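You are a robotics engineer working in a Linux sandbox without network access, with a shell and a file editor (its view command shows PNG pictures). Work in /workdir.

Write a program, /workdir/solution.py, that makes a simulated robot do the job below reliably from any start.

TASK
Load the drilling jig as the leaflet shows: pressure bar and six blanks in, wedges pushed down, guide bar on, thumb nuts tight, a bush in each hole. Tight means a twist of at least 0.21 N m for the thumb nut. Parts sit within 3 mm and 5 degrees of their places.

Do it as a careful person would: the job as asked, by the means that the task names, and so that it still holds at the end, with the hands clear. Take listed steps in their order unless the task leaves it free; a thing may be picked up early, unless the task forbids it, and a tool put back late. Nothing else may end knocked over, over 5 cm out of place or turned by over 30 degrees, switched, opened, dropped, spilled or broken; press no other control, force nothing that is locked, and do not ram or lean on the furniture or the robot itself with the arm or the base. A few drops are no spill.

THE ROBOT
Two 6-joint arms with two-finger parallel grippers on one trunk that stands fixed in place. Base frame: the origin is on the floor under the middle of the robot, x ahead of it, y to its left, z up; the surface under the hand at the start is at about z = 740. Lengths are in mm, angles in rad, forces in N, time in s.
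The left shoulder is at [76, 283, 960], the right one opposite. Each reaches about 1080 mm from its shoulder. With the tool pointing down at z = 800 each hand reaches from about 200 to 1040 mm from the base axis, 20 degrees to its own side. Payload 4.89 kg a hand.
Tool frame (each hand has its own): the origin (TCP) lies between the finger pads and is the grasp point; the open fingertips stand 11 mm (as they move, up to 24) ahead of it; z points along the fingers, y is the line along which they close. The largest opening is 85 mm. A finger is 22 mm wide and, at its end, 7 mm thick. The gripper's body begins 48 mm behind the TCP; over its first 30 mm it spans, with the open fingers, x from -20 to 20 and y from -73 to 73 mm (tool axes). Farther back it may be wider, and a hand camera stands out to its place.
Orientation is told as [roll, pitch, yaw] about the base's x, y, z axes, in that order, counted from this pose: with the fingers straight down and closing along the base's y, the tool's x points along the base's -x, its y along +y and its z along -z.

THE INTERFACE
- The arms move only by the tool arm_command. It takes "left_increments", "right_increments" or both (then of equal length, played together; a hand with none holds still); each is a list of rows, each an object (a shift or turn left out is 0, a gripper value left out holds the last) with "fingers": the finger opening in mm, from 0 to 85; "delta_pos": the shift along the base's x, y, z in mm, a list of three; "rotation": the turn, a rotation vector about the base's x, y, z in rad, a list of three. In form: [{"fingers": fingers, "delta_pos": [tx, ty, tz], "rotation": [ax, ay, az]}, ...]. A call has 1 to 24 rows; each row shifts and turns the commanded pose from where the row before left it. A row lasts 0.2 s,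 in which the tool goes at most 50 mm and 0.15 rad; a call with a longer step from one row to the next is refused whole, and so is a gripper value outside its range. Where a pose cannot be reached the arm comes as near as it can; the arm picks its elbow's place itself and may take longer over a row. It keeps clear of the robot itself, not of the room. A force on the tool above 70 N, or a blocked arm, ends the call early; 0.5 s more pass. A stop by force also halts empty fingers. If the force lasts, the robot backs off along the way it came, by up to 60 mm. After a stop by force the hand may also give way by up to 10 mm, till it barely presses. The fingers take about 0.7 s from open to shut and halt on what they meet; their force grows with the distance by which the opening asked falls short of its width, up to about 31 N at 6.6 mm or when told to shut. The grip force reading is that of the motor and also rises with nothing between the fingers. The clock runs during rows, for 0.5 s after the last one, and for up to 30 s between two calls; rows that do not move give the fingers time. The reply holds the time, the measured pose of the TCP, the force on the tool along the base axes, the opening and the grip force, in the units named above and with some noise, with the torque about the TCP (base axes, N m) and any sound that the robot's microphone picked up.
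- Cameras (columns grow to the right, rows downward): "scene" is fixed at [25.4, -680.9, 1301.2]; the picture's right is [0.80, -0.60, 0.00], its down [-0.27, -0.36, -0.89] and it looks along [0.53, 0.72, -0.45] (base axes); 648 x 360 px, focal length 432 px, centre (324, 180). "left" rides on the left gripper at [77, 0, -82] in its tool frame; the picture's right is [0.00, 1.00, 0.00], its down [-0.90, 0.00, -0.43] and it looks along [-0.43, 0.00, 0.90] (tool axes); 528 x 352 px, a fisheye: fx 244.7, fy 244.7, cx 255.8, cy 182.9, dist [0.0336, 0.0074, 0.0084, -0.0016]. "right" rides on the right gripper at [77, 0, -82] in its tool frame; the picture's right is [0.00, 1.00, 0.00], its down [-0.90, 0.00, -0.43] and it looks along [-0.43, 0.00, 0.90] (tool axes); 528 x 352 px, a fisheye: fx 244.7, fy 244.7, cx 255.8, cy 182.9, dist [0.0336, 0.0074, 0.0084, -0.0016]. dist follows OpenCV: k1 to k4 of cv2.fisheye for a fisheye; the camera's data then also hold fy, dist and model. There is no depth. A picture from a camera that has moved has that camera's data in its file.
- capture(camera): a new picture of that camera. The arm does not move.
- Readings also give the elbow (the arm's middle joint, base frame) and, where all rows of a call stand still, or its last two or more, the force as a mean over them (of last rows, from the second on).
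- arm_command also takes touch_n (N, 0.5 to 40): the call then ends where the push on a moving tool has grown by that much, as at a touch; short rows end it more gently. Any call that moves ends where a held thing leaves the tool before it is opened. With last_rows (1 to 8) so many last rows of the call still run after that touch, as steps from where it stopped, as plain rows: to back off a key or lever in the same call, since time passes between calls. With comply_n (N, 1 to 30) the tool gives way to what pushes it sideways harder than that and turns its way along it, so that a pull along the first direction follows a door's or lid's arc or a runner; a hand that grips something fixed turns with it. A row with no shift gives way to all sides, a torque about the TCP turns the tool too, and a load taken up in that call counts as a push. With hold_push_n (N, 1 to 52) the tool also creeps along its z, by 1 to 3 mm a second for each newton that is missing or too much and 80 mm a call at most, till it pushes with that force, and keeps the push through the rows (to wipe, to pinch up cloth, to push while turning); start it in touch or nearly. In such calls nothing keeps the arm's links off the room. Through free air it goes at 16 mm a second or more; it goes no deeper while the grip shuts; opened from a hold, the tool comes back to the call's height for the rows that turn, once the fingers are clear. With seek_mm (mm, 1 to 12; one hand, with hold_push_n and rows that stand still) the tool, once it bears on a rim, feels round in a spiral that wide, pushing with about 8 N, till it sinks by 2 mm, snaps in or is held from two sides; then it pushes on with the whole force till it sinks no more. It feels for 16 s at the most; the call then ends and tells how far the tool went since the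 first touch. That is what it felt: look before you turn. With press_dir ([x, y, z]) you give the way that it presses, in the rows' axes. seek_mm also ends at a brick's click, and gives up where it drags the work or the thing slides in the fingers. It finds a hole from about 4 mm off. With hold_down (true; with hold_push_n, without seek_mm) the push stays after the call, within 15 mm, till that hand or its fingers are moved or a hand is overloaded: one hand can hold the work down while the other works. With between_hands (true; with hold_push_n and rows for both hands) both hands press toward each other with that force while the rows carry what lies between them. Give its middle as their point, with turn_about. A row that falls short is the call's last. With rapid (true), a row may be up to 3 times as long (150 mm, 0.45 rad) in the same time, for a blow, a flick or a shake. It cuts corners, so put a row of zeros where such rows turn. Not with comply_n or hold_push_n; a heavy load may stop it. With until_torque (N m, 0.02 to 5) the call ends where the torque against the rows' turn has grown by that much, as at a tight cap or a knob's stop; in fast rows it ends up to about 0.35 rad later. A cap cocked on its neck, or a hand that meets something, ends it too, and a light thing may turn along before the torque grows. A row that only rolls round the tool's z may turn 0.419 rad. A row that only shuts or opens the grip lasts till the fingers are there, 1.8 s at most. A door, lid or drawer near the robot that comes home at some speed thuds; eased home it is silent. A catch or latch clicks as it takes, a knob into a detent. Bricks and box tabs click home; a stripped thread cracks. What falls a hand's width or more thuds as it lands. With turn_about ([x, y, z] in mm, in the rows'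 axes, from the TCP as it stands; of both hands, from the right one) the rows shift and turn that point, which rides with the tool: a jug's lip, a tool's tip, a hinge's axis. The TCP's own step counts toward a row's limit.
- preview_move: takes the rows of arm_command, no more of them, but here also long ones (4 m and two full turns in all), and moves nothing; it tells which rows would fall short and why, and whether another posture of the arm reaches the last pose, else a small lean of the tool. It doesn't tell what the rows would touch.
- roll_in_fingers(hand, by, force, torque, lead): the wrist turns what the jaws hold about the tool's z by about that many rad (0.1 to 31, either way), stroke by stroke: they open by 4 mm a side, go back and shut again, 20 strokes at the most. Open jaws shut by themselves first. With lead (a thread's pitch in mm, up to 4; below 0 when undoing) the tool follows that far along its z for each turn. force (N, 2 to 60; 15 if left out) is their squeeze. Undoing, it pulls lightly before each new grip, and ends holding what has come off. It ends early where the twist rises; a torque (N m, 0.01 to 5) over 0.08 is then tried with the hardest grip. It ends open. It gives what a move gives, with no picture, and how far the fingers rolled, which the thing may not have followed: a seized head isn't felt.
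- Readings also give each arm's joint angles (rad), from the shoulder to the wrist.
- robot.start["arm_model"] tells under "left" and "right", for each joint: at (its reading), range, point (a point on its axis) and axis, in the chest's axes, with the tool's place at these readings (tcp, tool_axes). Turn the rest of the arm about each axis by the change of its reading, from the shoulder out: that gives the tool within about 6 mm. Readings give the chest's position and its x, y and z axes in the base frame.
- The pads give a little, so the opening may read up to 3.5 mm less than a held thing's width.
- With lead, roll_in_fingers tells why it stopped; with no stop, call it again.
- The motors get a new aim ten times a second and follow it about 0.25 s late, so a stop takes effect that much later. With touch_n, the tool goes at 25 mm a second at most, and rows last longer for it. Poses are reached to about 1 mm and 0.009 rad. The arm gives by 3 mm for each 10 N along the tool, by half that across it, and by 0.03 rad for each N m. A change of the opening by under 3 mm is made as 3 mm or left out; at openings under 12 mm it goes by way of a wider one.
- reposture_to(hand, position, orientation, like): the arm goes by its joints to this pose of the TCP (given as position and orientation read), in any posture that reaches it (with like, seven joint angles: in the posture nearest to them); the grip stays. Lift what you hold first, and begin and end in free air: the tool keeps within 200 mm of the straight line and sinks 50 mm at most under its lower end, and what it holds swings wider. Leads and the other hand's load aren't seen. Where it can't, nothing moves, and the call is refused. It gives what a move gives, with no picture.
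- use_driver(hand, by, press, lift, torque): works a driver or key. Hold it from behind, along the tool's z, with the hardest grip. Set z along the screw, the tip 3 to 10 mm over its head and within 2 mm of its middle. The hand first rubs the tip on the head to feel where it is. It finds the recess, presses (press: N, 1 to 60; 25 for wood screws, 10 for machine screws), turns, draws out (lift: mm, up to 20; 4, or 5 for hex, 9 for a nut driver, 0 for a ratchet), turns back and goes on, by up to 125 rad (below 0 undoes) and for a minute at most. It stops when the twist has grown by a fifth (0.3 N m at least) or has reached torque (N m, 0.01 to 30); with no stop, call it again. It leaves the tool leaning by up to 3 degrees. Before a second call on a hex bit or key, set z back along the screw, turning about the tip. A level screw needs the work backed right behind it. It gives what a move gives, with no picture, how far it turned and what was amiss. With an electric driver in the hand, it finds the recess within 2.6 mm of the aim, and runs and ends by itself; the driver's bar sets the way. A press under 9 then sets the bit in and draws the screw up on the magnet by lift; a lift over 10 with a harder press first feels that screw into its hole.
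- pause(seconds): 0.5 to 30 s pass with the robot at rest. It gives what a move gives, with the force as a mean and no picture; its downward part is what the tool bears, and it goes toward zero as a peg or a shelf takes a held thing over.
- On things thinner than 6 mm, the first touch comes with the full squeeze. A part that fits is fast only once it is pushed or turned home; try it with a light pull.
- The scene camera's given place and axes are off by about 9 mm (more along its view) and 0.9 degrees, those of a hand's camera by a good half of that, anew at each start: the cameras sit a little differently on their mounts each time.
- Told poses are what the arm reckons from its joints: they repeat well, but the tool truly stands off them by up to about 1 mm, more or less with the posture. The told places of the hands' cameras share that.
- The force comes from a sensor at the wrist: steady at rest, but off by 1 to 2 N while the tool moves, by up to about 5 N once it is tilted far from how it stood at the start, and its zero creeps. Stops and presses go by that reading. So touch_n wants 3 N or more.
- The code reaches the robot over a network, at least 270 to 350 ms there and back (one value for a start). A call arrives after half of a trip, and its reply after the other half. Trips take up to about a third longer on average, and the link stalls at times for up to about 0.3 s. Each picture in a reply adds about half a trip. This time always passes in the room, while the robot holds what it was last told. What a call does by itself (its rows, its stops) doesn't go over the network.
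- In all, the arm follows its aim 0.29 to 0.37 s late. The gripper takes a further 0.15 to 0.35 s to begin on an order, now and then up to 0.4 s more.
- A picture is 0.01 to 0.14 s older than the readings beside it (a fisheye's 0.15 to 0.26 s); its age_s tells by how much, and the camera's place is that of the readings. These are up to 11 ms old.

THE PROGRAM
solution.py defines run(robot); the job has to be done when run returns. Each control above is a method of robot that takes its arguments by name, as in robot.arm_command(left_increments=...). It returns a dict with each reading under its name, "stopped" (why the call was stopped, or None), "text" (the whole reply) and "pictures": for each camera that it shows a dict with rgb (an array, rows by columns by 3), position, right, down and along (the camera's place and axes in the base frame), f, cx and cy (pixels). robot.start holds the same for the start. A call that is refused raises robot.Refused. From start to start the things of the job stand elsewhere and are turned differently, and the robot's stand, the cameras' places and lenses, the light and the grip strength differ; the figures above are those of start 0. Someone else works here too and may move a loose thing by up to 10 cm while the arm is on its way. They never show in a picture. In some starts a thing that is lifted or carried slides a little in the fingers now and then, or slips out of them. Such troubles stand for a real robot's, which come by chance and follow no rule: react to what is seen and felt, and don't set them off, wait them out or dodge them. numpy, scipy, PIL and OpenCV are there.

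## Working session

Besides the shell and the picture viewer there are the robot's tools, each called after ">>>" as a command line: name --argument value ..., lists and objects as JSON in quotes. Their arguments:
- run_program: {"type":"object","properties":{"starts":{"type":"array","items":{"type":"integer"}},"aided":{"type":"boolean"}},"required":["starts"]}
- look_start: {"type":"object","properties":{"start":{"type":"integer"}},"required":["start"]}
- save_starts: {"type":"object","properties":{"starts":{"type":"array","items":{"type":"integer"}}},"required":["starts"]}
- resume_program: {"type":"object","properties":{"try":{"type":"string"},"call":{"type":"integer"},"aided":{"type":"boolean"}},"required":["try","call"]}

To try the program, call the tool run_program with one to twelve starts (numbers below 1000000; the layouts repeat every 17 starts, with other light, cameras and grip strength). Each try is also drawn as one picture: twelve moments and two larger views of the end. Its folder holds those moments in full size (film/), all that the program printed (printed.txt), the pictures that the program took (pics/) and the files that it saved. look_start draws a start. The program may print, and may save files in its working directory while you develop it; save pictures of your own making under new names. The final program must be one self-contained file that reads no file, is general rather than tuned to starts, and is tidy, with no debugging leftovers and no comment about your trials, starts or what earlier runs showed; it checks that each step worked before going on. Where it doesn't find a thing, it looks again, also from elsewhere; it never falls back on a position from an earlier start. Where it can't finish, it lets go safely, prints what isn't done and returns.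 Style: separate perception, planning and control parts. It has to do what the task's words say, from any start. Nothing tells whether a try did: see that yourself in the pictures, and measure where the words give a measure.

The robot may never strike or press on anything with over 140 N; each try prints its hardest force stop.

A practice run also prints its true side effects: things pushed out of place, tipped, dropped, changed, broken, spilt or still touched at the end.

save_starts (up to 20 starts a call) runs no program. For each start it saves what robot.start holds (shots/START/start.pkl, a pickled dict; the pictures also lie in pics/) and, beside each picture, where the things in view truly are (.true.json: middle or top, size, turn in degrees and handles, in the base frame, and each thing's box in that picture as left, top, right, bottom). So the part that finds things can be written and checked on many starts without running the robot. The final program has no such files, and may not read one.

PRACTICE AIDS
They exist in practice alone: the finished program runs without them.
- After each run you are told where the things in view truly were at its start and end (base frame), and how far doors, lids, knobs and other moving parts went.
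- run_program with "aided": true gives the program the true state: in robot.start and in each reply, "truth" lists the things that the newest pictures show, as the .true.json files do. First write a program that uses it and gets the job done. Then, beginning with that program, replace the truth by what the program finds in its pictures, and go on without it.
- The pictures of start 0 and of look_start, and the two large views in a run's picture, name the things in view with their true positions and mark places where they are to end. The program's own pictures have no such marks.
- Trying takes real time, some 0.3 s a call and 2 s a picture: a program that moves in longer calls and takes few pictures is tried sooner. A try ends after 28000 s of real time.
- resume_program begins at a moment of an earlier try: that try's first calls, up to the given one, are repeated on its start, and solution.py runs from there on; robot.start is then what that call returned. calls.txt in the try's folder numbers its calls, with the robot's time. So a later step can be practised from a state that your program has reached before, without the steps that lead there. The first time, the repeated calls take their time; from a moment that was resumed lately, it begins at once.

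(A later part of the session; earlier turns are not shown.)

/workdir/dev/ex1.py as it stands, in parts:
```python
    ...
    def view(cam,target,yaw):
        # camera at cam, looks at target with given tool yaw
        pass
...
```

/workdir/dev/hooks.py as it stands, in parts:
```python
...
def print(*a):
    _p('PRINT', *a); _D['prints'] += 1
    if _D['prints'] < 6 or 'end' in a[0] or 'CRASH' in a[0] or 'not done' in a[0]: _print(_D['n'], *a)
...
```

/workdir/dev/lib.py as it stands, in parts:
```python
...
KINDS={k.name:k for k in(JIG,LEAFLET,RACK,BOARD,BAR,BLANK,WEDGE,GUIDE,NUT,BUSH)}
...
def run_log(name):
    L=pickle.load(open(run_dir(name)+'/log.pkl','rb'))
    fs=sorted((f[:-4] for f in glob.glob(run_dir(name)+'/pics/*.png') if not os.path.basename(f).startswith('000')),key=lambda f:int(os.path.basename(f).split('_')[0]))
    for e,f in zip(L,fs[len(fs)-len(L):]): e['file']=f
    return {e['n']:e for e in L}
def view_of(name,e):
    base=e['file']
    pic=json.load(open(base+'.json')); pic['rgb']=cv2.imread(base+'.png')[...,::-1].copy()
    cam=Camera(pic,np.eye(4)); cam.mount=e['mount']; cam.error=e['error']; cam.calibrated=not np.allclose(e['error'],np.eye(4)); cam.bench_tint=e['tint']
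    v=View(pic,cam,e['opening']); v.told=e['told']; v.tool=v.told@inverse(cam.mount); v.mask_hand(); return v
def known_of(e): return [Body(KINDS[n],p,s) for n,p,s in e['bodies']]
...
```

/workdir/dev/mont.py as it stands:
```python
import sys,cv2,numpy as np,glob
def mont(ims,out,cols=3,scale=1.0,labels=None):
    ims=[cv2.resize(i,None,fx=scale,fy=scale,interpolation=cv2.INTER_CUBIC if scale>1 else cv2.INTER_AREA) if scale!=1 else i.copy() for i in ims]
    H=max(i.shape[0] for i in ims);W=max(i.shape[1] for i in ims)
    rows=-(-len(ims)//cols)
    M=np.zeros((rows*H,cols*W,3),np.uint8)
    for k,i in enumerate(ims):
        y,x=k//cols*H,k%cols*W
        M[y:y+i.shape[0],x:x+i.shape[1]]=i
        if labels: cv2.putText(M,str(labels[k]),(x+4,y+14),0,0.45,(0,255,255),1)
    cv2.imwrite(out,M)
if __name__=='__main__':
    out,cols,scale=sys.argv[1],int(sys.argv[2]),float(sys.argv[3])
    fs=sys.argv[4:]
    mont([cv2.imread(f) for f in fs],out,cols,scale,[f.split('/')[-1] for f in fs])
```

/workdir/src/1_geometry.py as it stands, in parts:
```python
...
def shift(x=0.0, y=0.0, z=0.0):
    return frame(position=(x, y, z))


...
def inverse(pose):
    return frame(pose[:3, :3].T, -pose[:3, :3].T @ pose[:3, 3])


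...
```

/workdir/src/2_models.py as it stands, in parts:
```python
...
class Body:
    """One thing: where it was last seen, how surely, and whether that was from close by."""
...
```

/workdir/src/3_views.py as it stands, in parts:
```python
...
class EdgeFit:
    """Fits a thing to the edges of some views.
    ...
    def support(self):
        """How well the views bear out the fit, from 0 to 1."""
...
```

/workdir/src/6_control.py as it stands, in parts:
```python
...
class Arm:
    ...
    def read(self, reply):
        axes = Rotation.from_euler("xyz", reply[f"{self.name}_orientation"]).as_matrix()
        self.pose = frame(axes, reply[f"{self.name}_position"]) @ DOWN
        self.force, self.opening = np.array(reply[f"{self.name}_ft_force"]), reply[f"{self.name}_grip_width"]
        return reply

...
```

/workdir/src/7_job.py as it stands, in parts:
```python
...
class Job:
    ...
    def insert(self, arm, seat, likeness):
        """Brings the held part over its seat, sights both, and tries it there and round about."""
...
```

```bash
cd /workdir && awk 'NR>=38 && NR<=110' runs/059_start222/calls.txt | tr '\n' ';' ; echo; ls runs/059_start222/pics/*.png | xargs -n1 basename | head -60 | tr '\n' ' '; echo; for s in 44_start50 44_start55 56_start109 56_start110 56_start114 48_start58 49_start50; do echo == $s; grep -B7 -A6 'PRINT trouble' runs/0$s/log.txt | cut -c1-170 | head -40; done
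```

```text
38 79.2 s arm_command;39 79.6 s capture;40 115.5 s arm_command;41 117.2 s arm_command;42 117.5 s capture;43 121.6 s arm_command;44 121.9 s capture;45 126.0 s arm_command;46 126.4 s capture;47 132.8 s arm_command;48 133.2 s capture;49 135.2 s arm_command;50 139.5 s arm_command;51 141.1 s arm_command;52 143.6 s arm_command;53 145.0 s arm_command;54 150.0 s arm_command;55 150.4 s capture;56 152.8 s arm_command;57 155.5 s arm_command;58 157.3 s arm_command;59 160.1 s arm_command;60 166.6 s arm_command;61 167.7 s arm_command;62 168.0 s capture;63 170.0 s arm_command;64 172.6 s arm_command;65 174.3 s arm_command;66 176.8 s arm_command;67 178.3 s arm_command;68 180.7 s arm_command;69 182.2 s arm_command;70 184.6 s arm_command;71 186.6 s arm_command;72 186.9 s capture;73 191.0 s arm_command;74 191.3 s capture;75 195.4 s arm_command;76 195.7 s capture;77 204.9 s arm_command;78 206.2 s arm_command;79 206.5 s capture;80 208.4 s arm_command;81 211.0 s arm_command;82 212.5 s arm_command;83 215.2 s arm_command;84 216.5 s arm_command;85 219.7 s arm_command;86 221.5 s arm_command;87 223.9 s arm_command;88 225.7 s arm_command;89 226.1 s capture;90 230.2 s arm_command;91 230.5 s capture;92 234.7 s arm_command;93 234.9 s capture;94 241.7 s arm_command;95 242.0 s capture;96 244.9 s arm_command;97 245.2 s capture;98 248.4 s arm_command;99 248.7 s capture;100 251.5 s arm_command;101 251.8 s capture;102 255.0 s arm_command;103 256.9 s arm_command;104 257.2 s capture;105 259.9 s arm_command;106 260.3 s capture;107 263.2 s arm_command;108 263.5 s capture;109 266.2 s arm_command;110 266.5 s capture;
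000_left.png 000_right.png 000_scene.png 004_right.png 006_right.png 009_right.png 011_right.png 015_left.png 017_left.png 020_left.png 023_left.png 026_left.png 029_left.png 031_left.png 034_left.png 037_left.png 041_right.png 044_right.png 046_right.png 049_right.png 051_right.png 055_right.png 058_right.png 060_right.png 063_right.png 072_right.png 080_right.png 092_right.png 095_right.png 097_right.png 101_right.png 112_right.png 115_right.png 117_right.png 119_right.png 122_right.png 124_right.png 126_right.png 129_left.png 132_left.png 134_left.png 136_left.png 140_right.png 142_right.png 144_right.png 146_right.png 150_left.png 152_left.png 154_left.png 156_left.png 160_right.png 162_right.png 164_right.png 166_right.png 170_left.png 172_left.png 174_left.png 176_left.png 180_right.png 182_right.png 
== 44_start50
[198 514s]    press True tip 845.1 F[-1.5  0.6 24.6]
[202 526s]    feel True rest[ 0.5 -0.   8. ] rot[-0.2  0.3  0.1] F[ 0.1 -0.1  0.8] w0.0
[205 532s]    press True tip 845.3 F[-2.6  2.1 24. ]
[206 535s] PLAN guide bar 0 right seat from [ 619.  -149.7  748. ] cost 1.4 0.5 0.4 yaw 2>90 slant 0>0 open 44 40
[209 543s]    fit1 guide bar 0.98 d[-0.   0.3  0. ] r[0. 0. 0.] err[-0.1  0.6  0. ] tilt0
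[211 548s]    feel False rest[0.3 0.1 0.6] rot[0.3 0.2 0.1] F[ 0.  -0.2  0.2] w44.4
[213 552s]    ! arm_command stopped in row 6 (right hand): the held thing left the tool; the commanded pose is now the measured one []
[213 552s] PRINT trouble: the right arm did not arrive: stopped in row 6 (right hand): the held thing left the tool; the commanded pose is now the measured one
[221 569s] found guide bar 0.84[ 619. -153.]z1
[221 569s]    foreign False [ 619.1 -153.1  748. ]
[221 569s] PLAN guide bar 0 right seat from [ 619.1 -153.1  748. ] cost 0.0 1.0 0.4 yaw 3>90 slant 0>0 open 40 40
[223 576s]    fit1 guide bar 0.98 d[0.3 0.1 0. ] r[ 0.  0. -0.] err[0.4 1.  0. ] tilt0
[225 582s]    feel True rest[-0.1 -0.5 12.1] rot[0.1 0.1 0. ] F[-0.2 -0.2  0.2] w39.6
[225 582s] PRINT trouble: the fingers met something over the guide bar
[225 582s] PLAN guide bar 0 right seat from [ 619.4 -153.   748. ] cost 0.0 0.9 0.4 yaw 3>90 slant 0>0 open 40 40
[228 586s]    fit1 guide bar 0.08 d[ 0.6 -6.2  0. ] r[0.  0.  0.4] err[ 92.  -23.2   0. ] tilt0
[235 603s] found guide bar 0.81[ 528. -135.]z1
[235 603s]    foreign False [ 528.1 -134.9  748. ]
[235 603s] PLAN guide bar 0 right seat from [ 528.1 -134.9  748. ] cost 0.0 0.1 0.3 yaw 4>90 slant 0>0 open 44 40
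[237 610s]    fit1 guide bar 0.98 d[0.2 0.  0. ] r[ 0.  0. -0.] err[0.3 1.1 0. ] tilt0
--
[251 644s]    fit1 thumb nut 0.85 d[-0.2  0.   0. ] r[0.  0.  1.3] 
[253 650s]    feel False rest[ 0.1  0.2 -0.3] rot[0.2 0.1 0.2] F[-0.4 -0.5 -0.1] w43.5
[257 659s]    held thumb nut 0.67 w29.5 F[-0.4 -0.9  0.3] T[15. -8.  0.]  
[257 659s]    fit1 guide bar 0.86 d[ 0.3 -0.1 -0.2] r[-0.  0. -0.] err[-0.2  1.2  0.2] tilt0
[259 664s]    feel True rest[-0.1 -1.  10.8] rot[ 0.   0.1 -0.1] F[-2.9 -5.   0. ] w29.5
[260 681s]    ! arm_command None ['the right tool went since the first touch: [0.2, 0.2, -1.0]']
[260 681s]    seek False [637.7 205.2 902.9] F[-14.6 -17.4   8.2]
[261 684s] PRINT trouble: the right arm did not arrive: None
[262 685s]    ! arm_command stopped in row 4 (right hand): the force on the tool passed its limit at 110 N (the readings are from after the stop); the commanded pose is n
[262 685s] PRINT trouble: the right arm did not arrive: stopped in row 4 (right hand): the force on the tool passed its limit at 110 N (the readings are from after the st
[263 687s]    ! arm_command stopped in row 4 (right hand): the force on the tool passed its limit at 80 N (the readings are from after the stop); the commanded pose is no
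[263 687s] PRINT trouble: the right arm did not arrive: stopped in row 4 (right hand): the force on the tool passed its limit at 80 N (the readings are from after the sto
[264 689s]    ! arm_command stopped in row 5 (right hand): the held thing left the tool; the commanded pose is now the measured one ['stops so far: 2, the hardest at 110 
[264 689s] PRINT trouble: the right arm did not arrive: stopped in row 5 (right hand): the held thing left the tool; the commanded pose is now the measured one
[265 691s]    ! arm_command None ['stops so far: 2, the hardest at 110 N']
[266 693s]    ! arm_command None ['stops so far: 2, the hardest at 110 N']
[267 696s]    ! arm_command None ['stops so far: 2, the hardest at 110 N']
[269 701s]    ! arm_command None ['stops so far: 2, the hardest at 110 N']
[271 705s]    ! arm_command None ['stops so far: 2, the hardest at 110 N']
== 44_start55
[43 83s] found guide bar 0.82[ 628. -240.]z1
[43 83s] found thumb nut 0.71[ 538. -306.]z1 0.62[ 517. -443.]z1
[43 83s] found bush 0.72[716. -23.]z1 0.72[ 343. -254.]z1 0.68[ 733. -150.]z1 0.66[ 570. -404.]z1 0.63[ 776. -189.]z1 0.55[ 888. -325.]z1
[43 83s] PLAN bush  right put_aside from [716.3 -22.5 753. ] cost 0.0 0.1 0.1 yaw 0>-10 slant 0>0 open 32 28
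[45 117s]    fit1 bush 0.73 d[-0.3  0.9  0. ] r[0. 0. 0.] err[-0.   0.4  0. ] tilt0
[47 122s]    feel False rest[ 0.7 -0.8  0.3] rot[-0.1  0.3 -0.2] F[-0.4  0.2  0.7] w31.6
[50 127s]    ! arm_command stopped in row 4 (right hand): the held thing left the tool; the commanded pose is now the measured one ['heard: thud']
[50 127s] PRINT trouble: the right arm did not arrive: stopped in row 4 (right hand): the held thing left the tool; the commanded pose is now the measured one
[58 144s] found bush 0.75[ 733. -149.]z1 0.62[718. -34.]z0
[58 144s]    foreign False [ 733.  -148.9  753. ]
[58 144s]    foreign False [718.3 -34.2 748.7]
[58 144s] PLAN bush  right put_aside from [718.3 -34.2 748.7] cost 0.9 0.5 0.5 yaw 96>80 slant 27>52 open 32 28
[61 156s]    fit1 bush 0.72 d[ 0.3 -1.   0. ] r[ 0.  -0.3 -0.1] err[ 0.6 -0.2  0.7] tilt77
[63 160s]    feel False rest[ 0.6 -0.6  0. ] rot[-0.   0.   0.3] F[-1.4 -3.  -0.8] w32.4
== 56_start109
[334 1167s]    fit1 guide bar 0.85 d[ 0.1  0.1 -0.1] r[-0.  0. -0.] err[-0.2 -1.  -0.2] tilt0
[334 1167s]    fit1 bush 0.82 d[ 0.1 -0.1  0.8] r[-0. -0.  0.] err[-0.1 -1.1  0.1] tilt0
[334 1167s] PLAN bush 17 right seat from [ 579.6 -324.5  753. ] cost 0.0 0.1 0.4 yaw -10>50 slant 0>0 open 32 28
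[336 1172s]    fit1 bush 0.72 d[-0.6 -0.2  0. ] r[0. 0. 0.] err[-0.  -0.7  0. ] tilt0
[338 1178s]    feel False rest[0.9 0.1 0.3] rot[-0.  -0.3 -0.1] F[-0.6  0.7 -0.5] w31.7
[340 1182s]    feel False rest[0.3 0.1 0.5] rot[-0.  -0.3 -0.1] F[-0.8  1.5 -1.1] w17.9
[342 1185s]    ! arm_command stopped in row 6 (right hand): the held thing left the tool; the commanded pose is now the measured one ['heard: thud']
[342 1185s] PRINT trouble: the right arm did not arrive: stopped in row 6 (right hand): the held thing left the tool; the commanded pose is now the measured one
[350 1203s] found bush 0.80[ 600. -382.]z1 0.57[ 577. -348.]z0
[350 1203s]    fit3 bush 0.09 d[-0.  -0.  -7.2] r[ 0.  0. -0.] err[ -0.2 -35.   -8. ] tilt0
[350 1203s]    fit3 bush 0.05 d[-0.  -0.  -6.1] r[ 0.  0. -0.] err[ -0.2 -35.   -2.8] tilt0
[350 1203s]    fit3 bush 0.06 d[-0.  0. -1.] r[ 0. -0.  0.] err[ -0.2 -35.    6.3] tilt0
[350 1203s]    fit3 bush 0.08 d[-0.   0.   3.7] r[ 0. -0.  0.] err[ -0.2 -35.   15. ] tilt0
[350 1203s]    in seat []
== 56_start110
[295 737s]    press True tip 844.5 F[-2.1  2.9 23.9]
[299 750s]    feel True rest[0.5 0.2 7.3] rot[-0.  -0.1 -0.4] F[0.2 0.9 0.8] w0.0
[302 756s]    press True tip 844.3 F[-1.6  2.7 24.9]
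[303 759s] PLAN guide bar 0 right seat from [ 609.7 -205.3  748. ] cost 0.0 1.3 0.4 yaw 0>90 slant 0>0 open 37 40
[306 767s]    fit1 guide bar 0.97 d[-0.7 -0.4  0. ] r[ 0.  0. -0.] err[ 1.  -0.7  0. ] tilt0
[308 772s]    feel False rest[ 0.7 -0.2  0.3] rot[-0.1  0.1 -0. ] F[ 0.  -0.5  1.1] w37.2
[310 775s]    ! arm_command stopped in row 6 (right hand): the held thing left the tool; the commanded pose is now the measured one []
[310 775s] PRINT trouble: the right hand does not hold the guide bar as it should
[319 794s] found guide bar 0.84[ 609. -206.]z1
[319 794s]    fit3 guide bar 0.24 d[-3.5  1.8  0. ] r[ 0.4 -0.2 -0.2] err[ 27.8 228.9 140.4] tilt0
[319 794s]    fit3 guide bar 0.22 d[-2.2  1.1 -0.6] r[ 0.3  0.6 -0. ] err[ 29.1 228.2 143.8] tilt0
[319 794s]    fit3 guide bar 0.21 d[-2.2 -2.2 -0.4] r[-0.5  1.2 -0.4] err[ 29.1 225.  148. ] tilt0
[319 794s]    fit3 guide bar 0.20 d[-3.4 -1.  -0.4] r[-0.3  0.  -0. ] err[ 27.8 226.1 152. ] tilt0
[319 794s]    fit3 guide bar 0.16 d[-2.9 -1.8 -0.7] r[ 0.4  1.  -0.2] err[ 28.4 225.3 155.7] tilt0
--
[369 1243s]    fit1 guide bar 0.75 d[-0.1 -0.3 -0. ] r[-0. -0.  0.] err[-0.1  0.4  0.9] tilt0
[369 1243s]    fit1 thumb nut 0.77 d[-0.4  0.6 -0.2] r[  0.   -0.  -14.5] 
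[369 1243s] PLAN bush -85 right seat from [ 570. -480.  753.] cost 0.0 0.1 0.3 yaw -20>0 slant 0>0 open 32 28
[371 1248s]    fit1 bush 0.77 d[0.4 0.2 0. ] r[0. 0. 0.] err[0.4 0.2 0. ] tilt0
[373 1253s]    feel False rest[ 0.1 -0.3 -0.2] rot[-0.2  0.1  0.1] F[-0.2 -0.9  0.1] w32.4
[375 1257s]    feel False rest[-0.  -0.4  0.4] rot[ 0.1 -0.3  0.1] F[-0.8 -0.9 -1. ] w17.6
[377 1261s]    ! arm_command stopped in row 11 (right hand): the held thing left the tool; the commanded pose is now the measured one ['heard: thud']
[377 1261s] PRINT trouble: the right arm did not arrive: stopped in row 11 (right hand): the held thing left the tool; the commanded pose is now the measured one
[385 1279s] found bush 0.82[ 627. -384.]z1 0.81[ 481. -397.]z1 0.57[ 568. -294.]z0
[385 1279s]    fit3 bush 0.00 d[0. 0. 0.] r[ 0. -0. -0.] err[110.7 197.4 141.4] tilt0
[385 1279s]    fit3 bush 0.00 d[0. 0. 0.] r[ 0. -0. -0.] err[110.7 197.4 145.4] tilt0
[385 1279s]    fit3 bush 0.00 d[-0.  0.  0.] r[ 0. -0. -0.] err[110.7 197.4 149.4] tilt0
[385 1279s]    fit3 bush 0.00 d[0. 0. 0.] r[ 0. -0. -0.] err[110.7 197.4 153.4] tilt0
[385 1279s]    in seat []
== 56_start114
[303 1097s]    fit1 guide bar 0.86 d[ 0.1 -0.2  0.1] r[ 0. -0.  0.] err[0.3 0.1 0.1] tilt0
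[303 1097s]    fit1 bush 0.84 d[ 0.1 -0.2  0. ] r[-0.  0.  0.] err[ 0.4 -0.1 -1.4] tilt1
[303 1097s] PLAN bush -17 right seat from [ 721.8 -241.   753. ] cost 0.0 0.3 0.3 yaw 70>60 slant 0>0 open 32 28
[305 1102s]    fit1 bush 0.79 d[-0.2  0.4  0. ] r[0. 0. 0.] err[0.5 0.4 0. ] tilt0
[307 1107s]    feel False rest[-0.1 -0.3  0.2] rot[ 0.2 -0.1 -0.3] F[-0.4  0.3  0.9] w32.5
[309 1112s]    feel False rest[-0.5 -0.6  0.3] rot[-0.1  0.2  0.1] F[-0.3  0.8  0.8] w18.0
[311 1114s]    ! arm_command stopped in row 4 (right hand): the held thing left the tool; the commanded pose is now the measured one []
[311 1114s] PRINT trouble: the right arm did not arrive: stopped in row 4 (right hand): the held thing left the tool; the commanded pose is now the measured one
[319 1130s] found bush 0.80[ 788. -214.]z1 0.63[ 820. -102.]z1 0.60[ 762. -239.]z-1
[319 1130s]    fit3 bush 0.00 d[-0.  0.  0.] r[-0.  0.  0.] err[  0.3 -33.9  -1.4] tilt1
[319 1130s]    fit3 bush 0.00 d[-0.  0.  0.] r[-0.  0.  0.] err[  0.3 -33.9   2.6] tilt1
[319 1130s]    fit3 bush 0.00 d[-0.  0. -0.] r[-0.  0.  0.] err[  0.3 -33.9   6.6] tilt1
[319 1130s]    fit3 bush 0.00 d[-0.  0.  0.] r[-0.  0.  0.] err[  0.3 -33.9  10.6] tilt1
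[319 1130s]    in seat []
== 48_start58
[220 542s]    press True tip 844.2 F[-3.1  1.3 22.3]
[224 555s]    feel True rest[ 0.8 -0.2  7.4] rot[-0.1  0.2  0. ] F[ 0.2 -0.6  0.6] w0.0
[227 561s]    press True tip 844.5 F[-1.2  1.5 22.9]
[228 563s] PLAN guide bar 0 right seat from [ 623.4 -231.3  748. ] cost 0.0 0.4 0.4 yaw -11>90 slant 0>0 open 44 40
[231 571s]    fit1 guide bar 0.97 d[ 0.2 -0.1  0. ] r[0. 0. 0.] err[0.6 0.5 0. ] tilt0
[233 576s]    feel False rest[-0.1 -0.2 -0.3] rot[-0.2  0.   0.1] F[0.4 0.3 1.9] w44.3
[235 581s]    ! arm_command stopped in row 8 (right hand): the held thing left the tool; the commanded pose is now the measured one []
[235 581s] PRINT trouble: the right hand does not hold the guide bar as it should
[243 598s] found guide bar 0.85[ 622. -234.]z1
[243 598s]    fit3 guide bar 0.12 d[-2.1  0.7  0.4] r[ 0.3 -1.   0.2] err[ 64.  205.3 140.6] tilt0
[243 598s]    fit3 guide bar 0.12 d[-1.8  0.5 -0.2] r[ 0.3 -0.4  0.1] err[ 64.3 205.1 143.9] tilt0
[243 598s]    fit3 guide bar 0.09 d[-2.2 -0.5 -0.6] r[0.1 0.4 0.1] err[ 63.9 204.2 147.6] tilt0
[243 598s]    fit3 guide bar 0.09 d[-0.   0.2 -1. ] r[0.3 0.4 0.2] err[ 66.  204.8 151.2] tilt0
[243 598s]    fit3 guide bar 0.09 d[-4.4 -0.2 -0.9] r[ 0.3  0.5 -0.1] err[ 61.7 204.4 155.3] tilt0
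== 49_start50
[41 85s] found guide bar 0.81[ 619. -150.]z1
[41 85s] found thumb nut 0.76[ 403. -194.]z1 0.51[ 685. -331.]z1
[41 85s] found bush 0.69[763.  72.]z1 0.67[405. -43.]z1 0.66[ 542. -239.]z1 0.64[ 577. -359.]z1 0.63[ 600. -322.]z1 0.60[ 757. -304.]z1
[41 85s] PLAN pressure bar 0 right seat from [404.5  61.1 765. ] cost 0.0 0.1 0.6 yaw 8>90 slant 0>0 open 32 28
[43 120s]    fit1 pressure bar 0.90 d[1.  0.6 0. ] r[ 0.   0.  -0.1] err[0.5 1.7 0. ] tilt0
[45 125s]    feel False rest[ 0.9  0.7 -0.1] rot[-0.2  0.1  0. ] F[-0.4 -0.5  0. ] w32.3
[47 128s]    ! arm_command stopped in row 6 (right hand): the held thing left the tool; the commanded pose is now the measured one []
[47 128s] PRINT trouble: the right hand does not hold the pressure bar as it should
[55 146s] found pressure bar 0.86[405.  60.]z1 0.35[404.  72.]z1
[55 146s]    fit3 pressure bar 0.10 d[ 4.6 -0.3  0.9] r[0.6 0.  0. ] err[213.9  10.3  20.9] tilt0
[55 146s]    fit3 pressure bar 0.10 d[ 1.9 -0.2  0.3] r[ 1.   0.1 -0. ] err[211.2  10.4  24.4] tilt0
[55 146s]    fit3 pressure bar 0.10 d[-1.  -0.3 -0.3] r[ 1.   0.1 -0. ] err[208.4  10.3  27.7] tilt0
[55 146s]    fit3 pressure bar 0.10 d[-4.2 -0.2 -0.8] r[ 1.   0.2 -0.1] err[205.2  10.4  31.2] tilt0
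[55 146s]    fit3 pressure bar 0.09 d[ 7.1 -0.3  1.2] r[-0.9  0.3 -0. ] err[216.5  10.3  37.3] tilt0
--
[342 1193s]    feel True rest[-0.1  0.   4.2] rot[ 0.1 -0.2 -0.1] F[-0.6 -0.6  1.1] w18.1
[345 1197s]    fit1 guide bar 0.95 d[-0.1 -0.  -0.3] r[-0.  0. -0.] err[-0.7  0.8 -0.4] tilt0
[345 1197s]    fit1 bush 0.87 d[ 0.1 -0.   1.8] r[-0. -0.  0.] err[-0.6  0.8  0.9] tilt0
[345 1197s] PLAN bush 51 right seat from [ 599.6 -321.7  753. ] cost 0.0 0.1 0.4 yaw 0>50 slant 0>0 open 32 28
[347 1203s]    fit1 bush 0.80 d[ 0.3 -0.1  0. ] r[0. 0. 0.] err[-0.1  1.2  0. ] tilt0
[349 1208s]    feel False rest[-0.3  0.5  0.3] rot[ 0.   0.  -0.2] F[ 0.2 -0.7  0.5] w32.3
[351 1212s]    ! arm_command stopped in row 8 (right hand): the held thing left the tool; the commanded pose is now the measured one []
[351 1212s] PRINT trouble: the right hand does not hold the bush as it should
[359 1230s] found bush 0.63[ 600. -336.]z0
[359 1230s]    fit3 bush 0.00 d[0. 0. 0.] r[ 0. -0.  0.] err[ -0.7 -33.2  -0.9] tilt0
[359 1230s]    fit3 bush 0.00 d[0. 0. 0.] r[ 0. -0.  0.] err[ -0.7 -33.2   3.1] tilt0
[359 1230s]    fit3 bush 0.00 d[0. 0. 0.] r[ 0. -0.  0.] err[ -0.7 -33.2   7.1] tilt0
[359 1230s]    fit3 bush 0.00 d[-0.  0.  0.] r[ 0. -0.  0.] err[ -0.7 -33.2  11.1] tilt0
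[359 1230s]    in seat []
--
[392 1298s]    foreign True [ 599.7 -335.4  748.7]
[410 1339s] found bush 0.62[ 600. -336.]z0
[410 1339s]    in seat []
[410 1339s]    foreign True [ 599.9 -335.5  748.7]
[428 1381s] found bush 0.57[ 599. -336.]z0
[428 1381s]    in seat []
[428 1381s]    foreign True [ 599.2 -335.6  748.7]
[428 1381s] PRINT trouble: no bush is to be found
[446 1418s] found bush 0.58[ 600. -335.]z0
[446 1418s]    in seat []xargs: basename: terminated by signal 13
```

```bash
cd /workdir && python3 - <<'EOF'
import sys; sys.path.insert(0,'dev')
from mont import mont
import cv2
ns=[63,72,80,92,95,97,101,112,115,117]
ims=[cv2.resize(cv2.imread(f'runs/059_start222/pics/{n:03d}_right.png'),None,fx=1.2,fy=1.2,interpolation=cv2.INTER_CUBIC) for n in ns]
mont(ims,'/tmp/o.png',3,1.0,[str(n) for n in ns])
EOF
```

```text
(no output)
```

View /tmp/o.png

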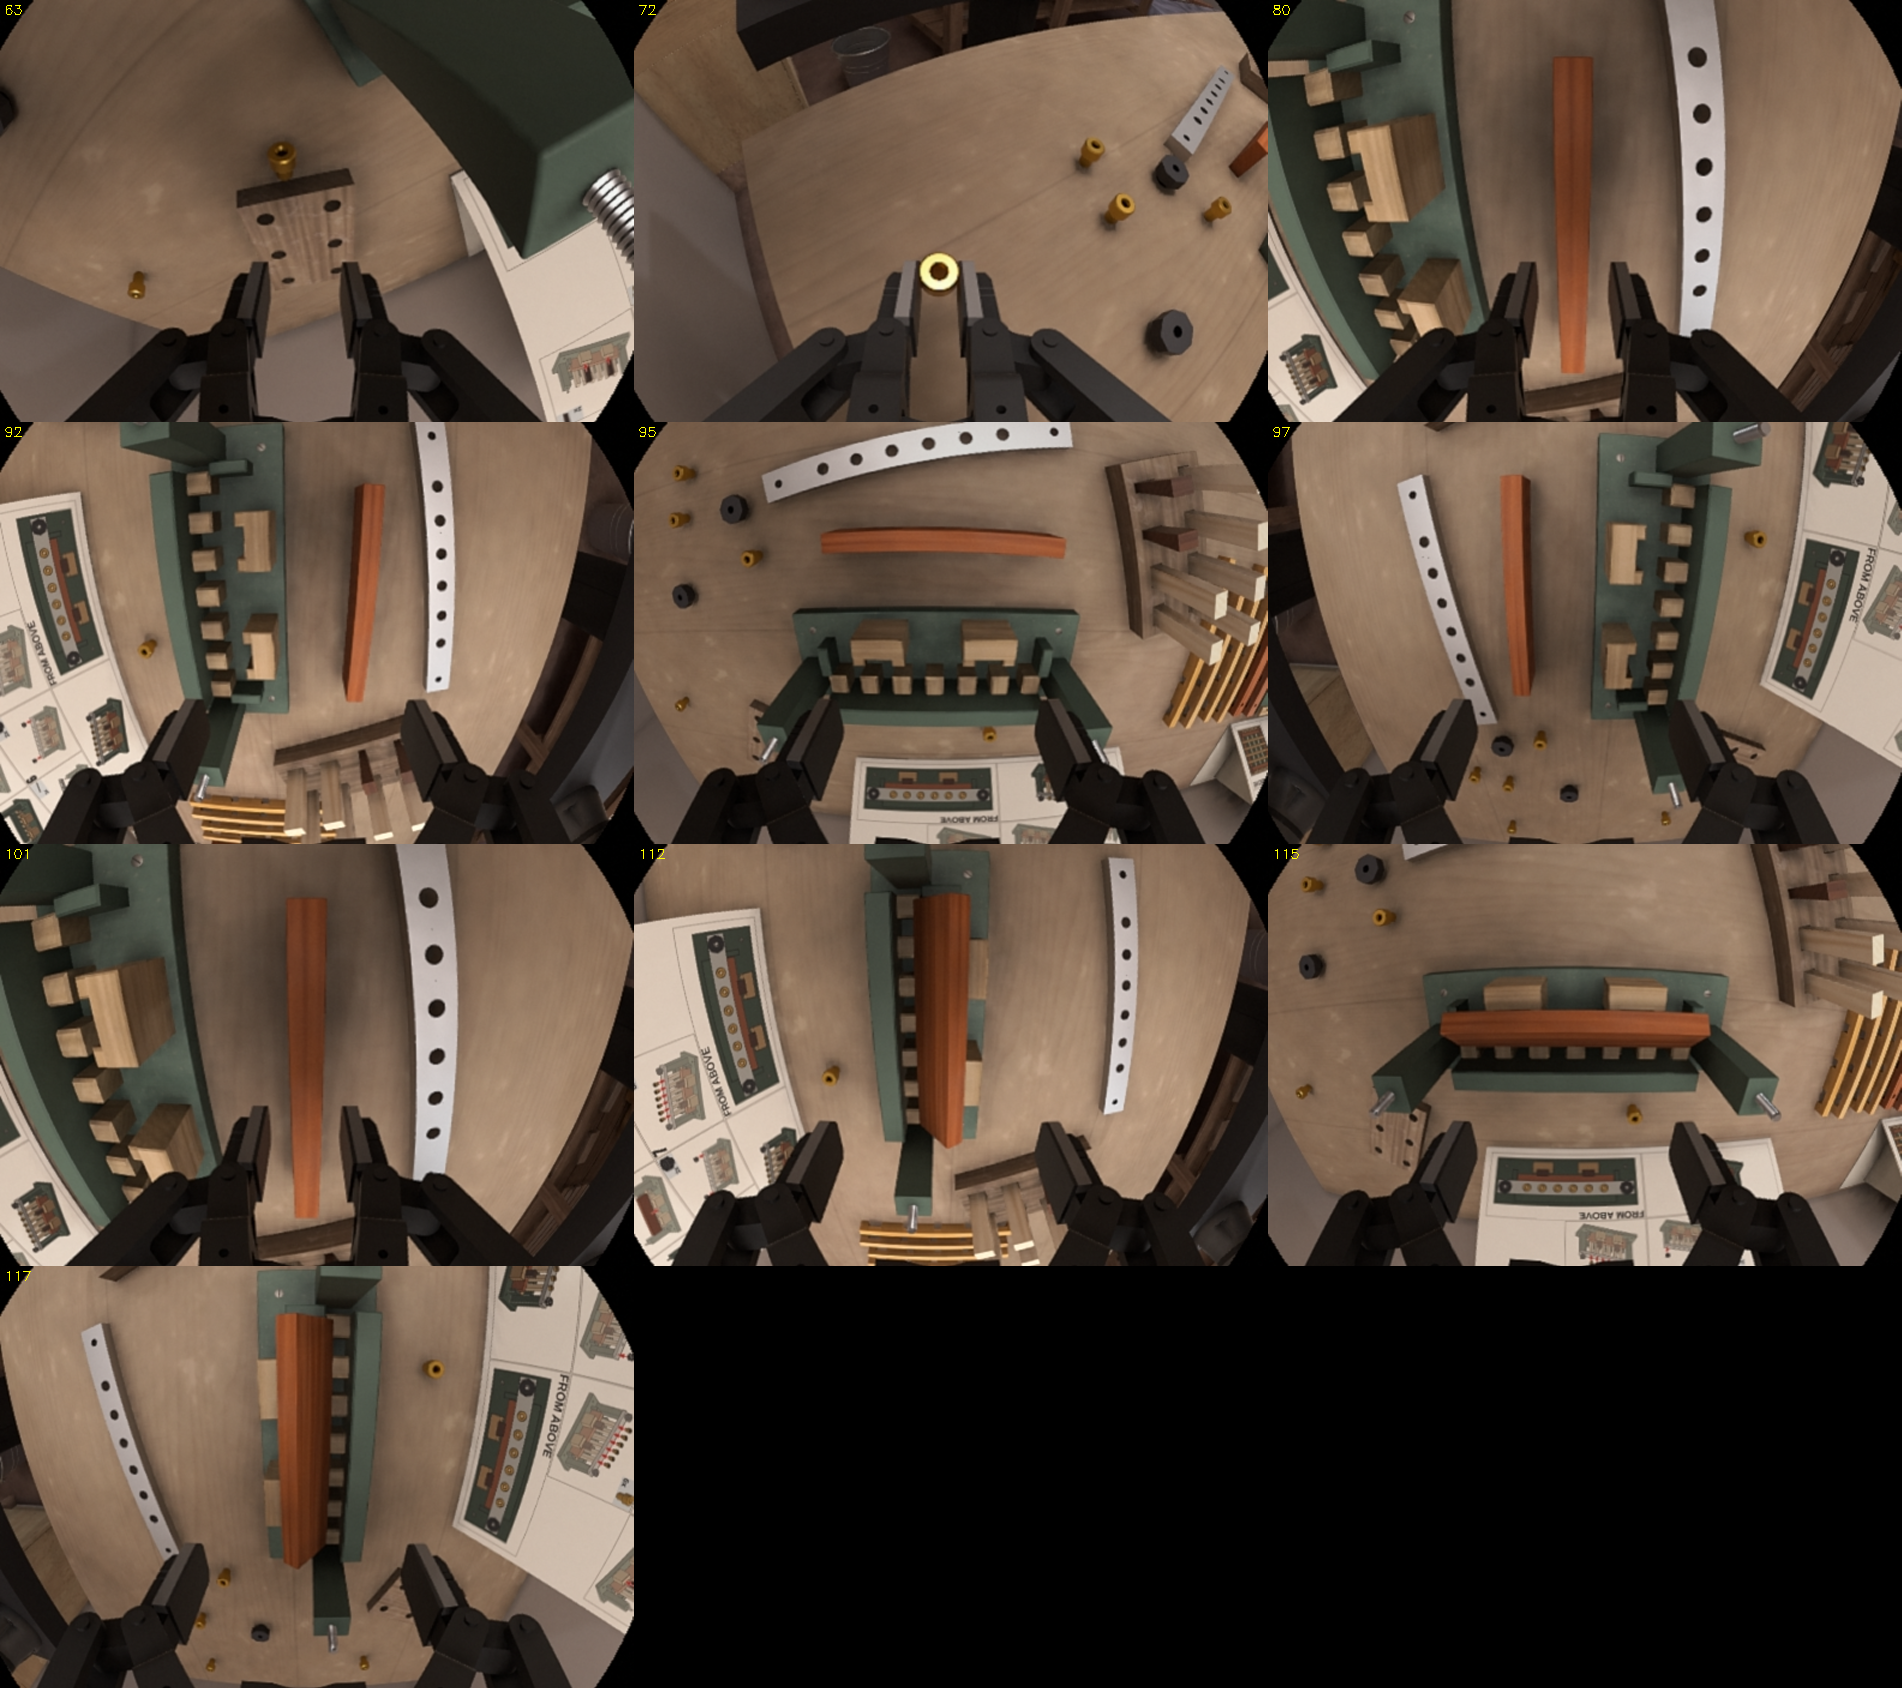

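```bash
cd /workdir && cp -r src src.bak_v1 && nproc && free -m | head -2 && cat > dev/along.py <<'EOF'
exec(open('/workdir/dev/lib.py').read())
def sup(body,views,others): return EdgeFit(body.kind,views,lambda v,view: inverse(view.pose)@body.pose,(1,),others).support()
xs=np.arange(-111,112,3)
for d in sorted(glob.glob('runs/05[46]_*'))[:int(sys.argv[1])]:
    L=run_log(d); seen=set()
    for n,e in L.items():
        for k,a,b,s in e['fits']:
            if k in('guide bar','pressure bar'):
                held=bool(e['held'] and e['held'][0]==k); onbench=b[2,3]<745
                if not(held or onbench) or (k,held) in seen or s<0.5: continue
                seen.add((k,held)); v=view_of(d,e); O=[o for o in known_of(e) if o.kind.name!=k]
                t=time.time(); S=np.array([sup(Body(KINDS[k],b@shift(x)),[v],O) for x in xs]); t=time.time()-t
                far=np.abs(xs)>=12
                print(d[5:],n,k[:5],'held' if held else 'hover',f'own {S[xs==0][0]:.2f} best other {S[far].max():.2f} at {xs[far][S[far].argmax()]} | at 33: {S[xs==33][0]:.2f} {S[xs==-33][0]:.2f} 51: {S[xs==51][0]:.2f} {S[xs==-51][0]:.2f} t{t:.1f}')
EOF
python3 dev/along.py 9
```

```text
2
               total        used        free      shared  buff/cache   available
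Mem:            3984         351        3656          13         202        3633
054_start100 44 press hover own 0.79 best other 0.75 at 12 | at 33: 0.70 0.64 51: 0.69 0.63 t0.5
054_start100 51 press held own 0.82 best other 0.72 at -15 | at 33: 0.48 0.72 51: 0.36 0.71 t0.4
054_start100 279 guide hover own 0.98 best other 0.87 at -33 | at 33: 0.84 0.87 51: 0.59 0.62 t0.4
054_start100 286 guide held own 0.84 best other 0.74 at -33 | at 33: 0.68 0.74 51: 0.44 0.41 t0.4
054_start101 43 press hover own 0.91 best other 0.88 at 12 | at 33: 0.80 0.78 51: 0.80 0.77 t0.4
054_start101 50 press held own 0.62 best other 0.58 at -30 | at 33: 0.41 0.56 51: 0.34 0.56 t0.4
054_start101 214 guide hover own 0.97 best other 0.88 at -33 | at 33: 0.83 0.88 51: 0.55 0.62 t0.4
054_start101 221 guide held own 0.59 best other 0.54 at -69 | at 33: 0.51 0.44 51: 0.29 0.28 t0.4
054_start102 46 press hover own 0.84 best other 0.80 at 12 | at 33: 0.73 0.71 51: 0.71 0.69 t0.4
054_start102 53 press held own 0.86 best other 0.81 at -21 | at 33: 0.54 0.81 51: 0.42 0.81 t0.4
054_start102 221 guide hover own 0.97 best other 0.87 at 33 | at 33: 0.87 0.83 51: 0.61 0.55 t0.4
054_start102 228 guide held own 0.87 best other 0.77 at -102 | at 33: 0.62 0.62 51: 0.35 0.42 t0.4
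054_start103 62 press hover own 0.93 best other 0.82 at 12 | at 33: 0.81 0.74 51: 0.78 0.72 t0.4
054_start103 69 press held own 0.82 best other 0.70 at -21 | at 33: 0.52 0.70 51: 0.45 0.70 t0.4
054_start103 239 guide hover own 0.98 best other 0.85 at -33 | at 33: 0.83 0.85 51: 0.60 0.62 t0.4
054_start103 246 guide held own 0.90 best other 0.80 at -33 | at 33: 0.68 0.80 51: 0.47 0.46 t0.4
054_start104 43 press hover own 0.87 best other 0.81 at 12 | at 33: 0.73 0.74 51: 0.72 0.73 t0.4
054_start104 50 press held own 0.61 best other 0.58 at -39 | at 33: 0.43 0.58 51: 0.35 0.58 t0.4
054_start104 216 guide hover own 0.98 best other 0.86 at 33 | at 33: 0.86 0.84 51: 0.59 0.60 t0.4
054_start104 223 guide held own 0.77 best other 0.66 at -69 | at 33: 0.66 0.61 51: 0.46 0.41 t0.5
054_start105 46 press hover own 0.82 best other 0.73 at 12 | at 33: 0.68 0.69 51: 0.65 0.68 t0.4
054_start105 53 press held own 0.80 best other 0.81 at -12 | at 33: 0.55 0.80 51: 0.43 0.81 t0.4
054_start105 218 guide hover own 0.96 best other 0.85 at 33 | at 33: 0.85 0.81 51: 0.58 0.54 t0.4
054_start105 225 guide held own 0.62 best other 0.53 at -33 | at 33: 0.44 0.53 51: 0.26 0.29 t0.4
054_start44 101 press hover own 0.93 best other 0.80 at -15 | at 33: 0.75 0.79 51: 0.74 0.77 t0.4
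054_start44 108 press held own 0.89 best other 0.75 at -45 | at 33: 0.58 0.75 51: 0.49 0.73 t0.4
054_start44 276 guide hover own 0.98 best other 0.82 at 33 | at 33: 0.82 0.82 51: 0.59 0.61 t0.5
054_start44 283 guide held own 0.78 best other 0.89 at -33 | at 33: 0.56 0.89 51: 0.44 0.46 t0.4
054_start50 43 press hover own 0.91 best other 0.87 at 12 | at 33: 0.80 0.77 51: 0.78 0.76 t0.4
054_start50 50 press held own 0.70 best other 0.63 at -63 | at 33: 0.46 0.62 51: 0.35 0.62 t0.4
054_start50 226 guide hover own 0.98 best other 0.89 at -33 | at 33: 0.83 0.89 51: 0.55 0.60 t0.4
054_start50 233 guide held own 0.79 best other 0.67 at -102 | at 33: 0.51 0.63 51: 0.27 0.38 t0.4
056_start106 59 press hover own 0.88 best other 0.83 at -12 | at 33: 0.74 0.77 51: 0.73 0.75 t0.4
056_start106 66 press held own 0.86 best other 0.78 at -18 | at 33: 0.50 0.76 51: 0.38 0.76 t0.4
056_start106 230 guide hover own 0.96 best other 0.79 at -33 | at 33: 0.78 0.79 51: 0.59 0.60 t0.4
056_start106 237 guide held own 0.83 best other 0.73 at -102 | at 33: 0.62 0.63 51: 0.33 0.41 t0.4
```

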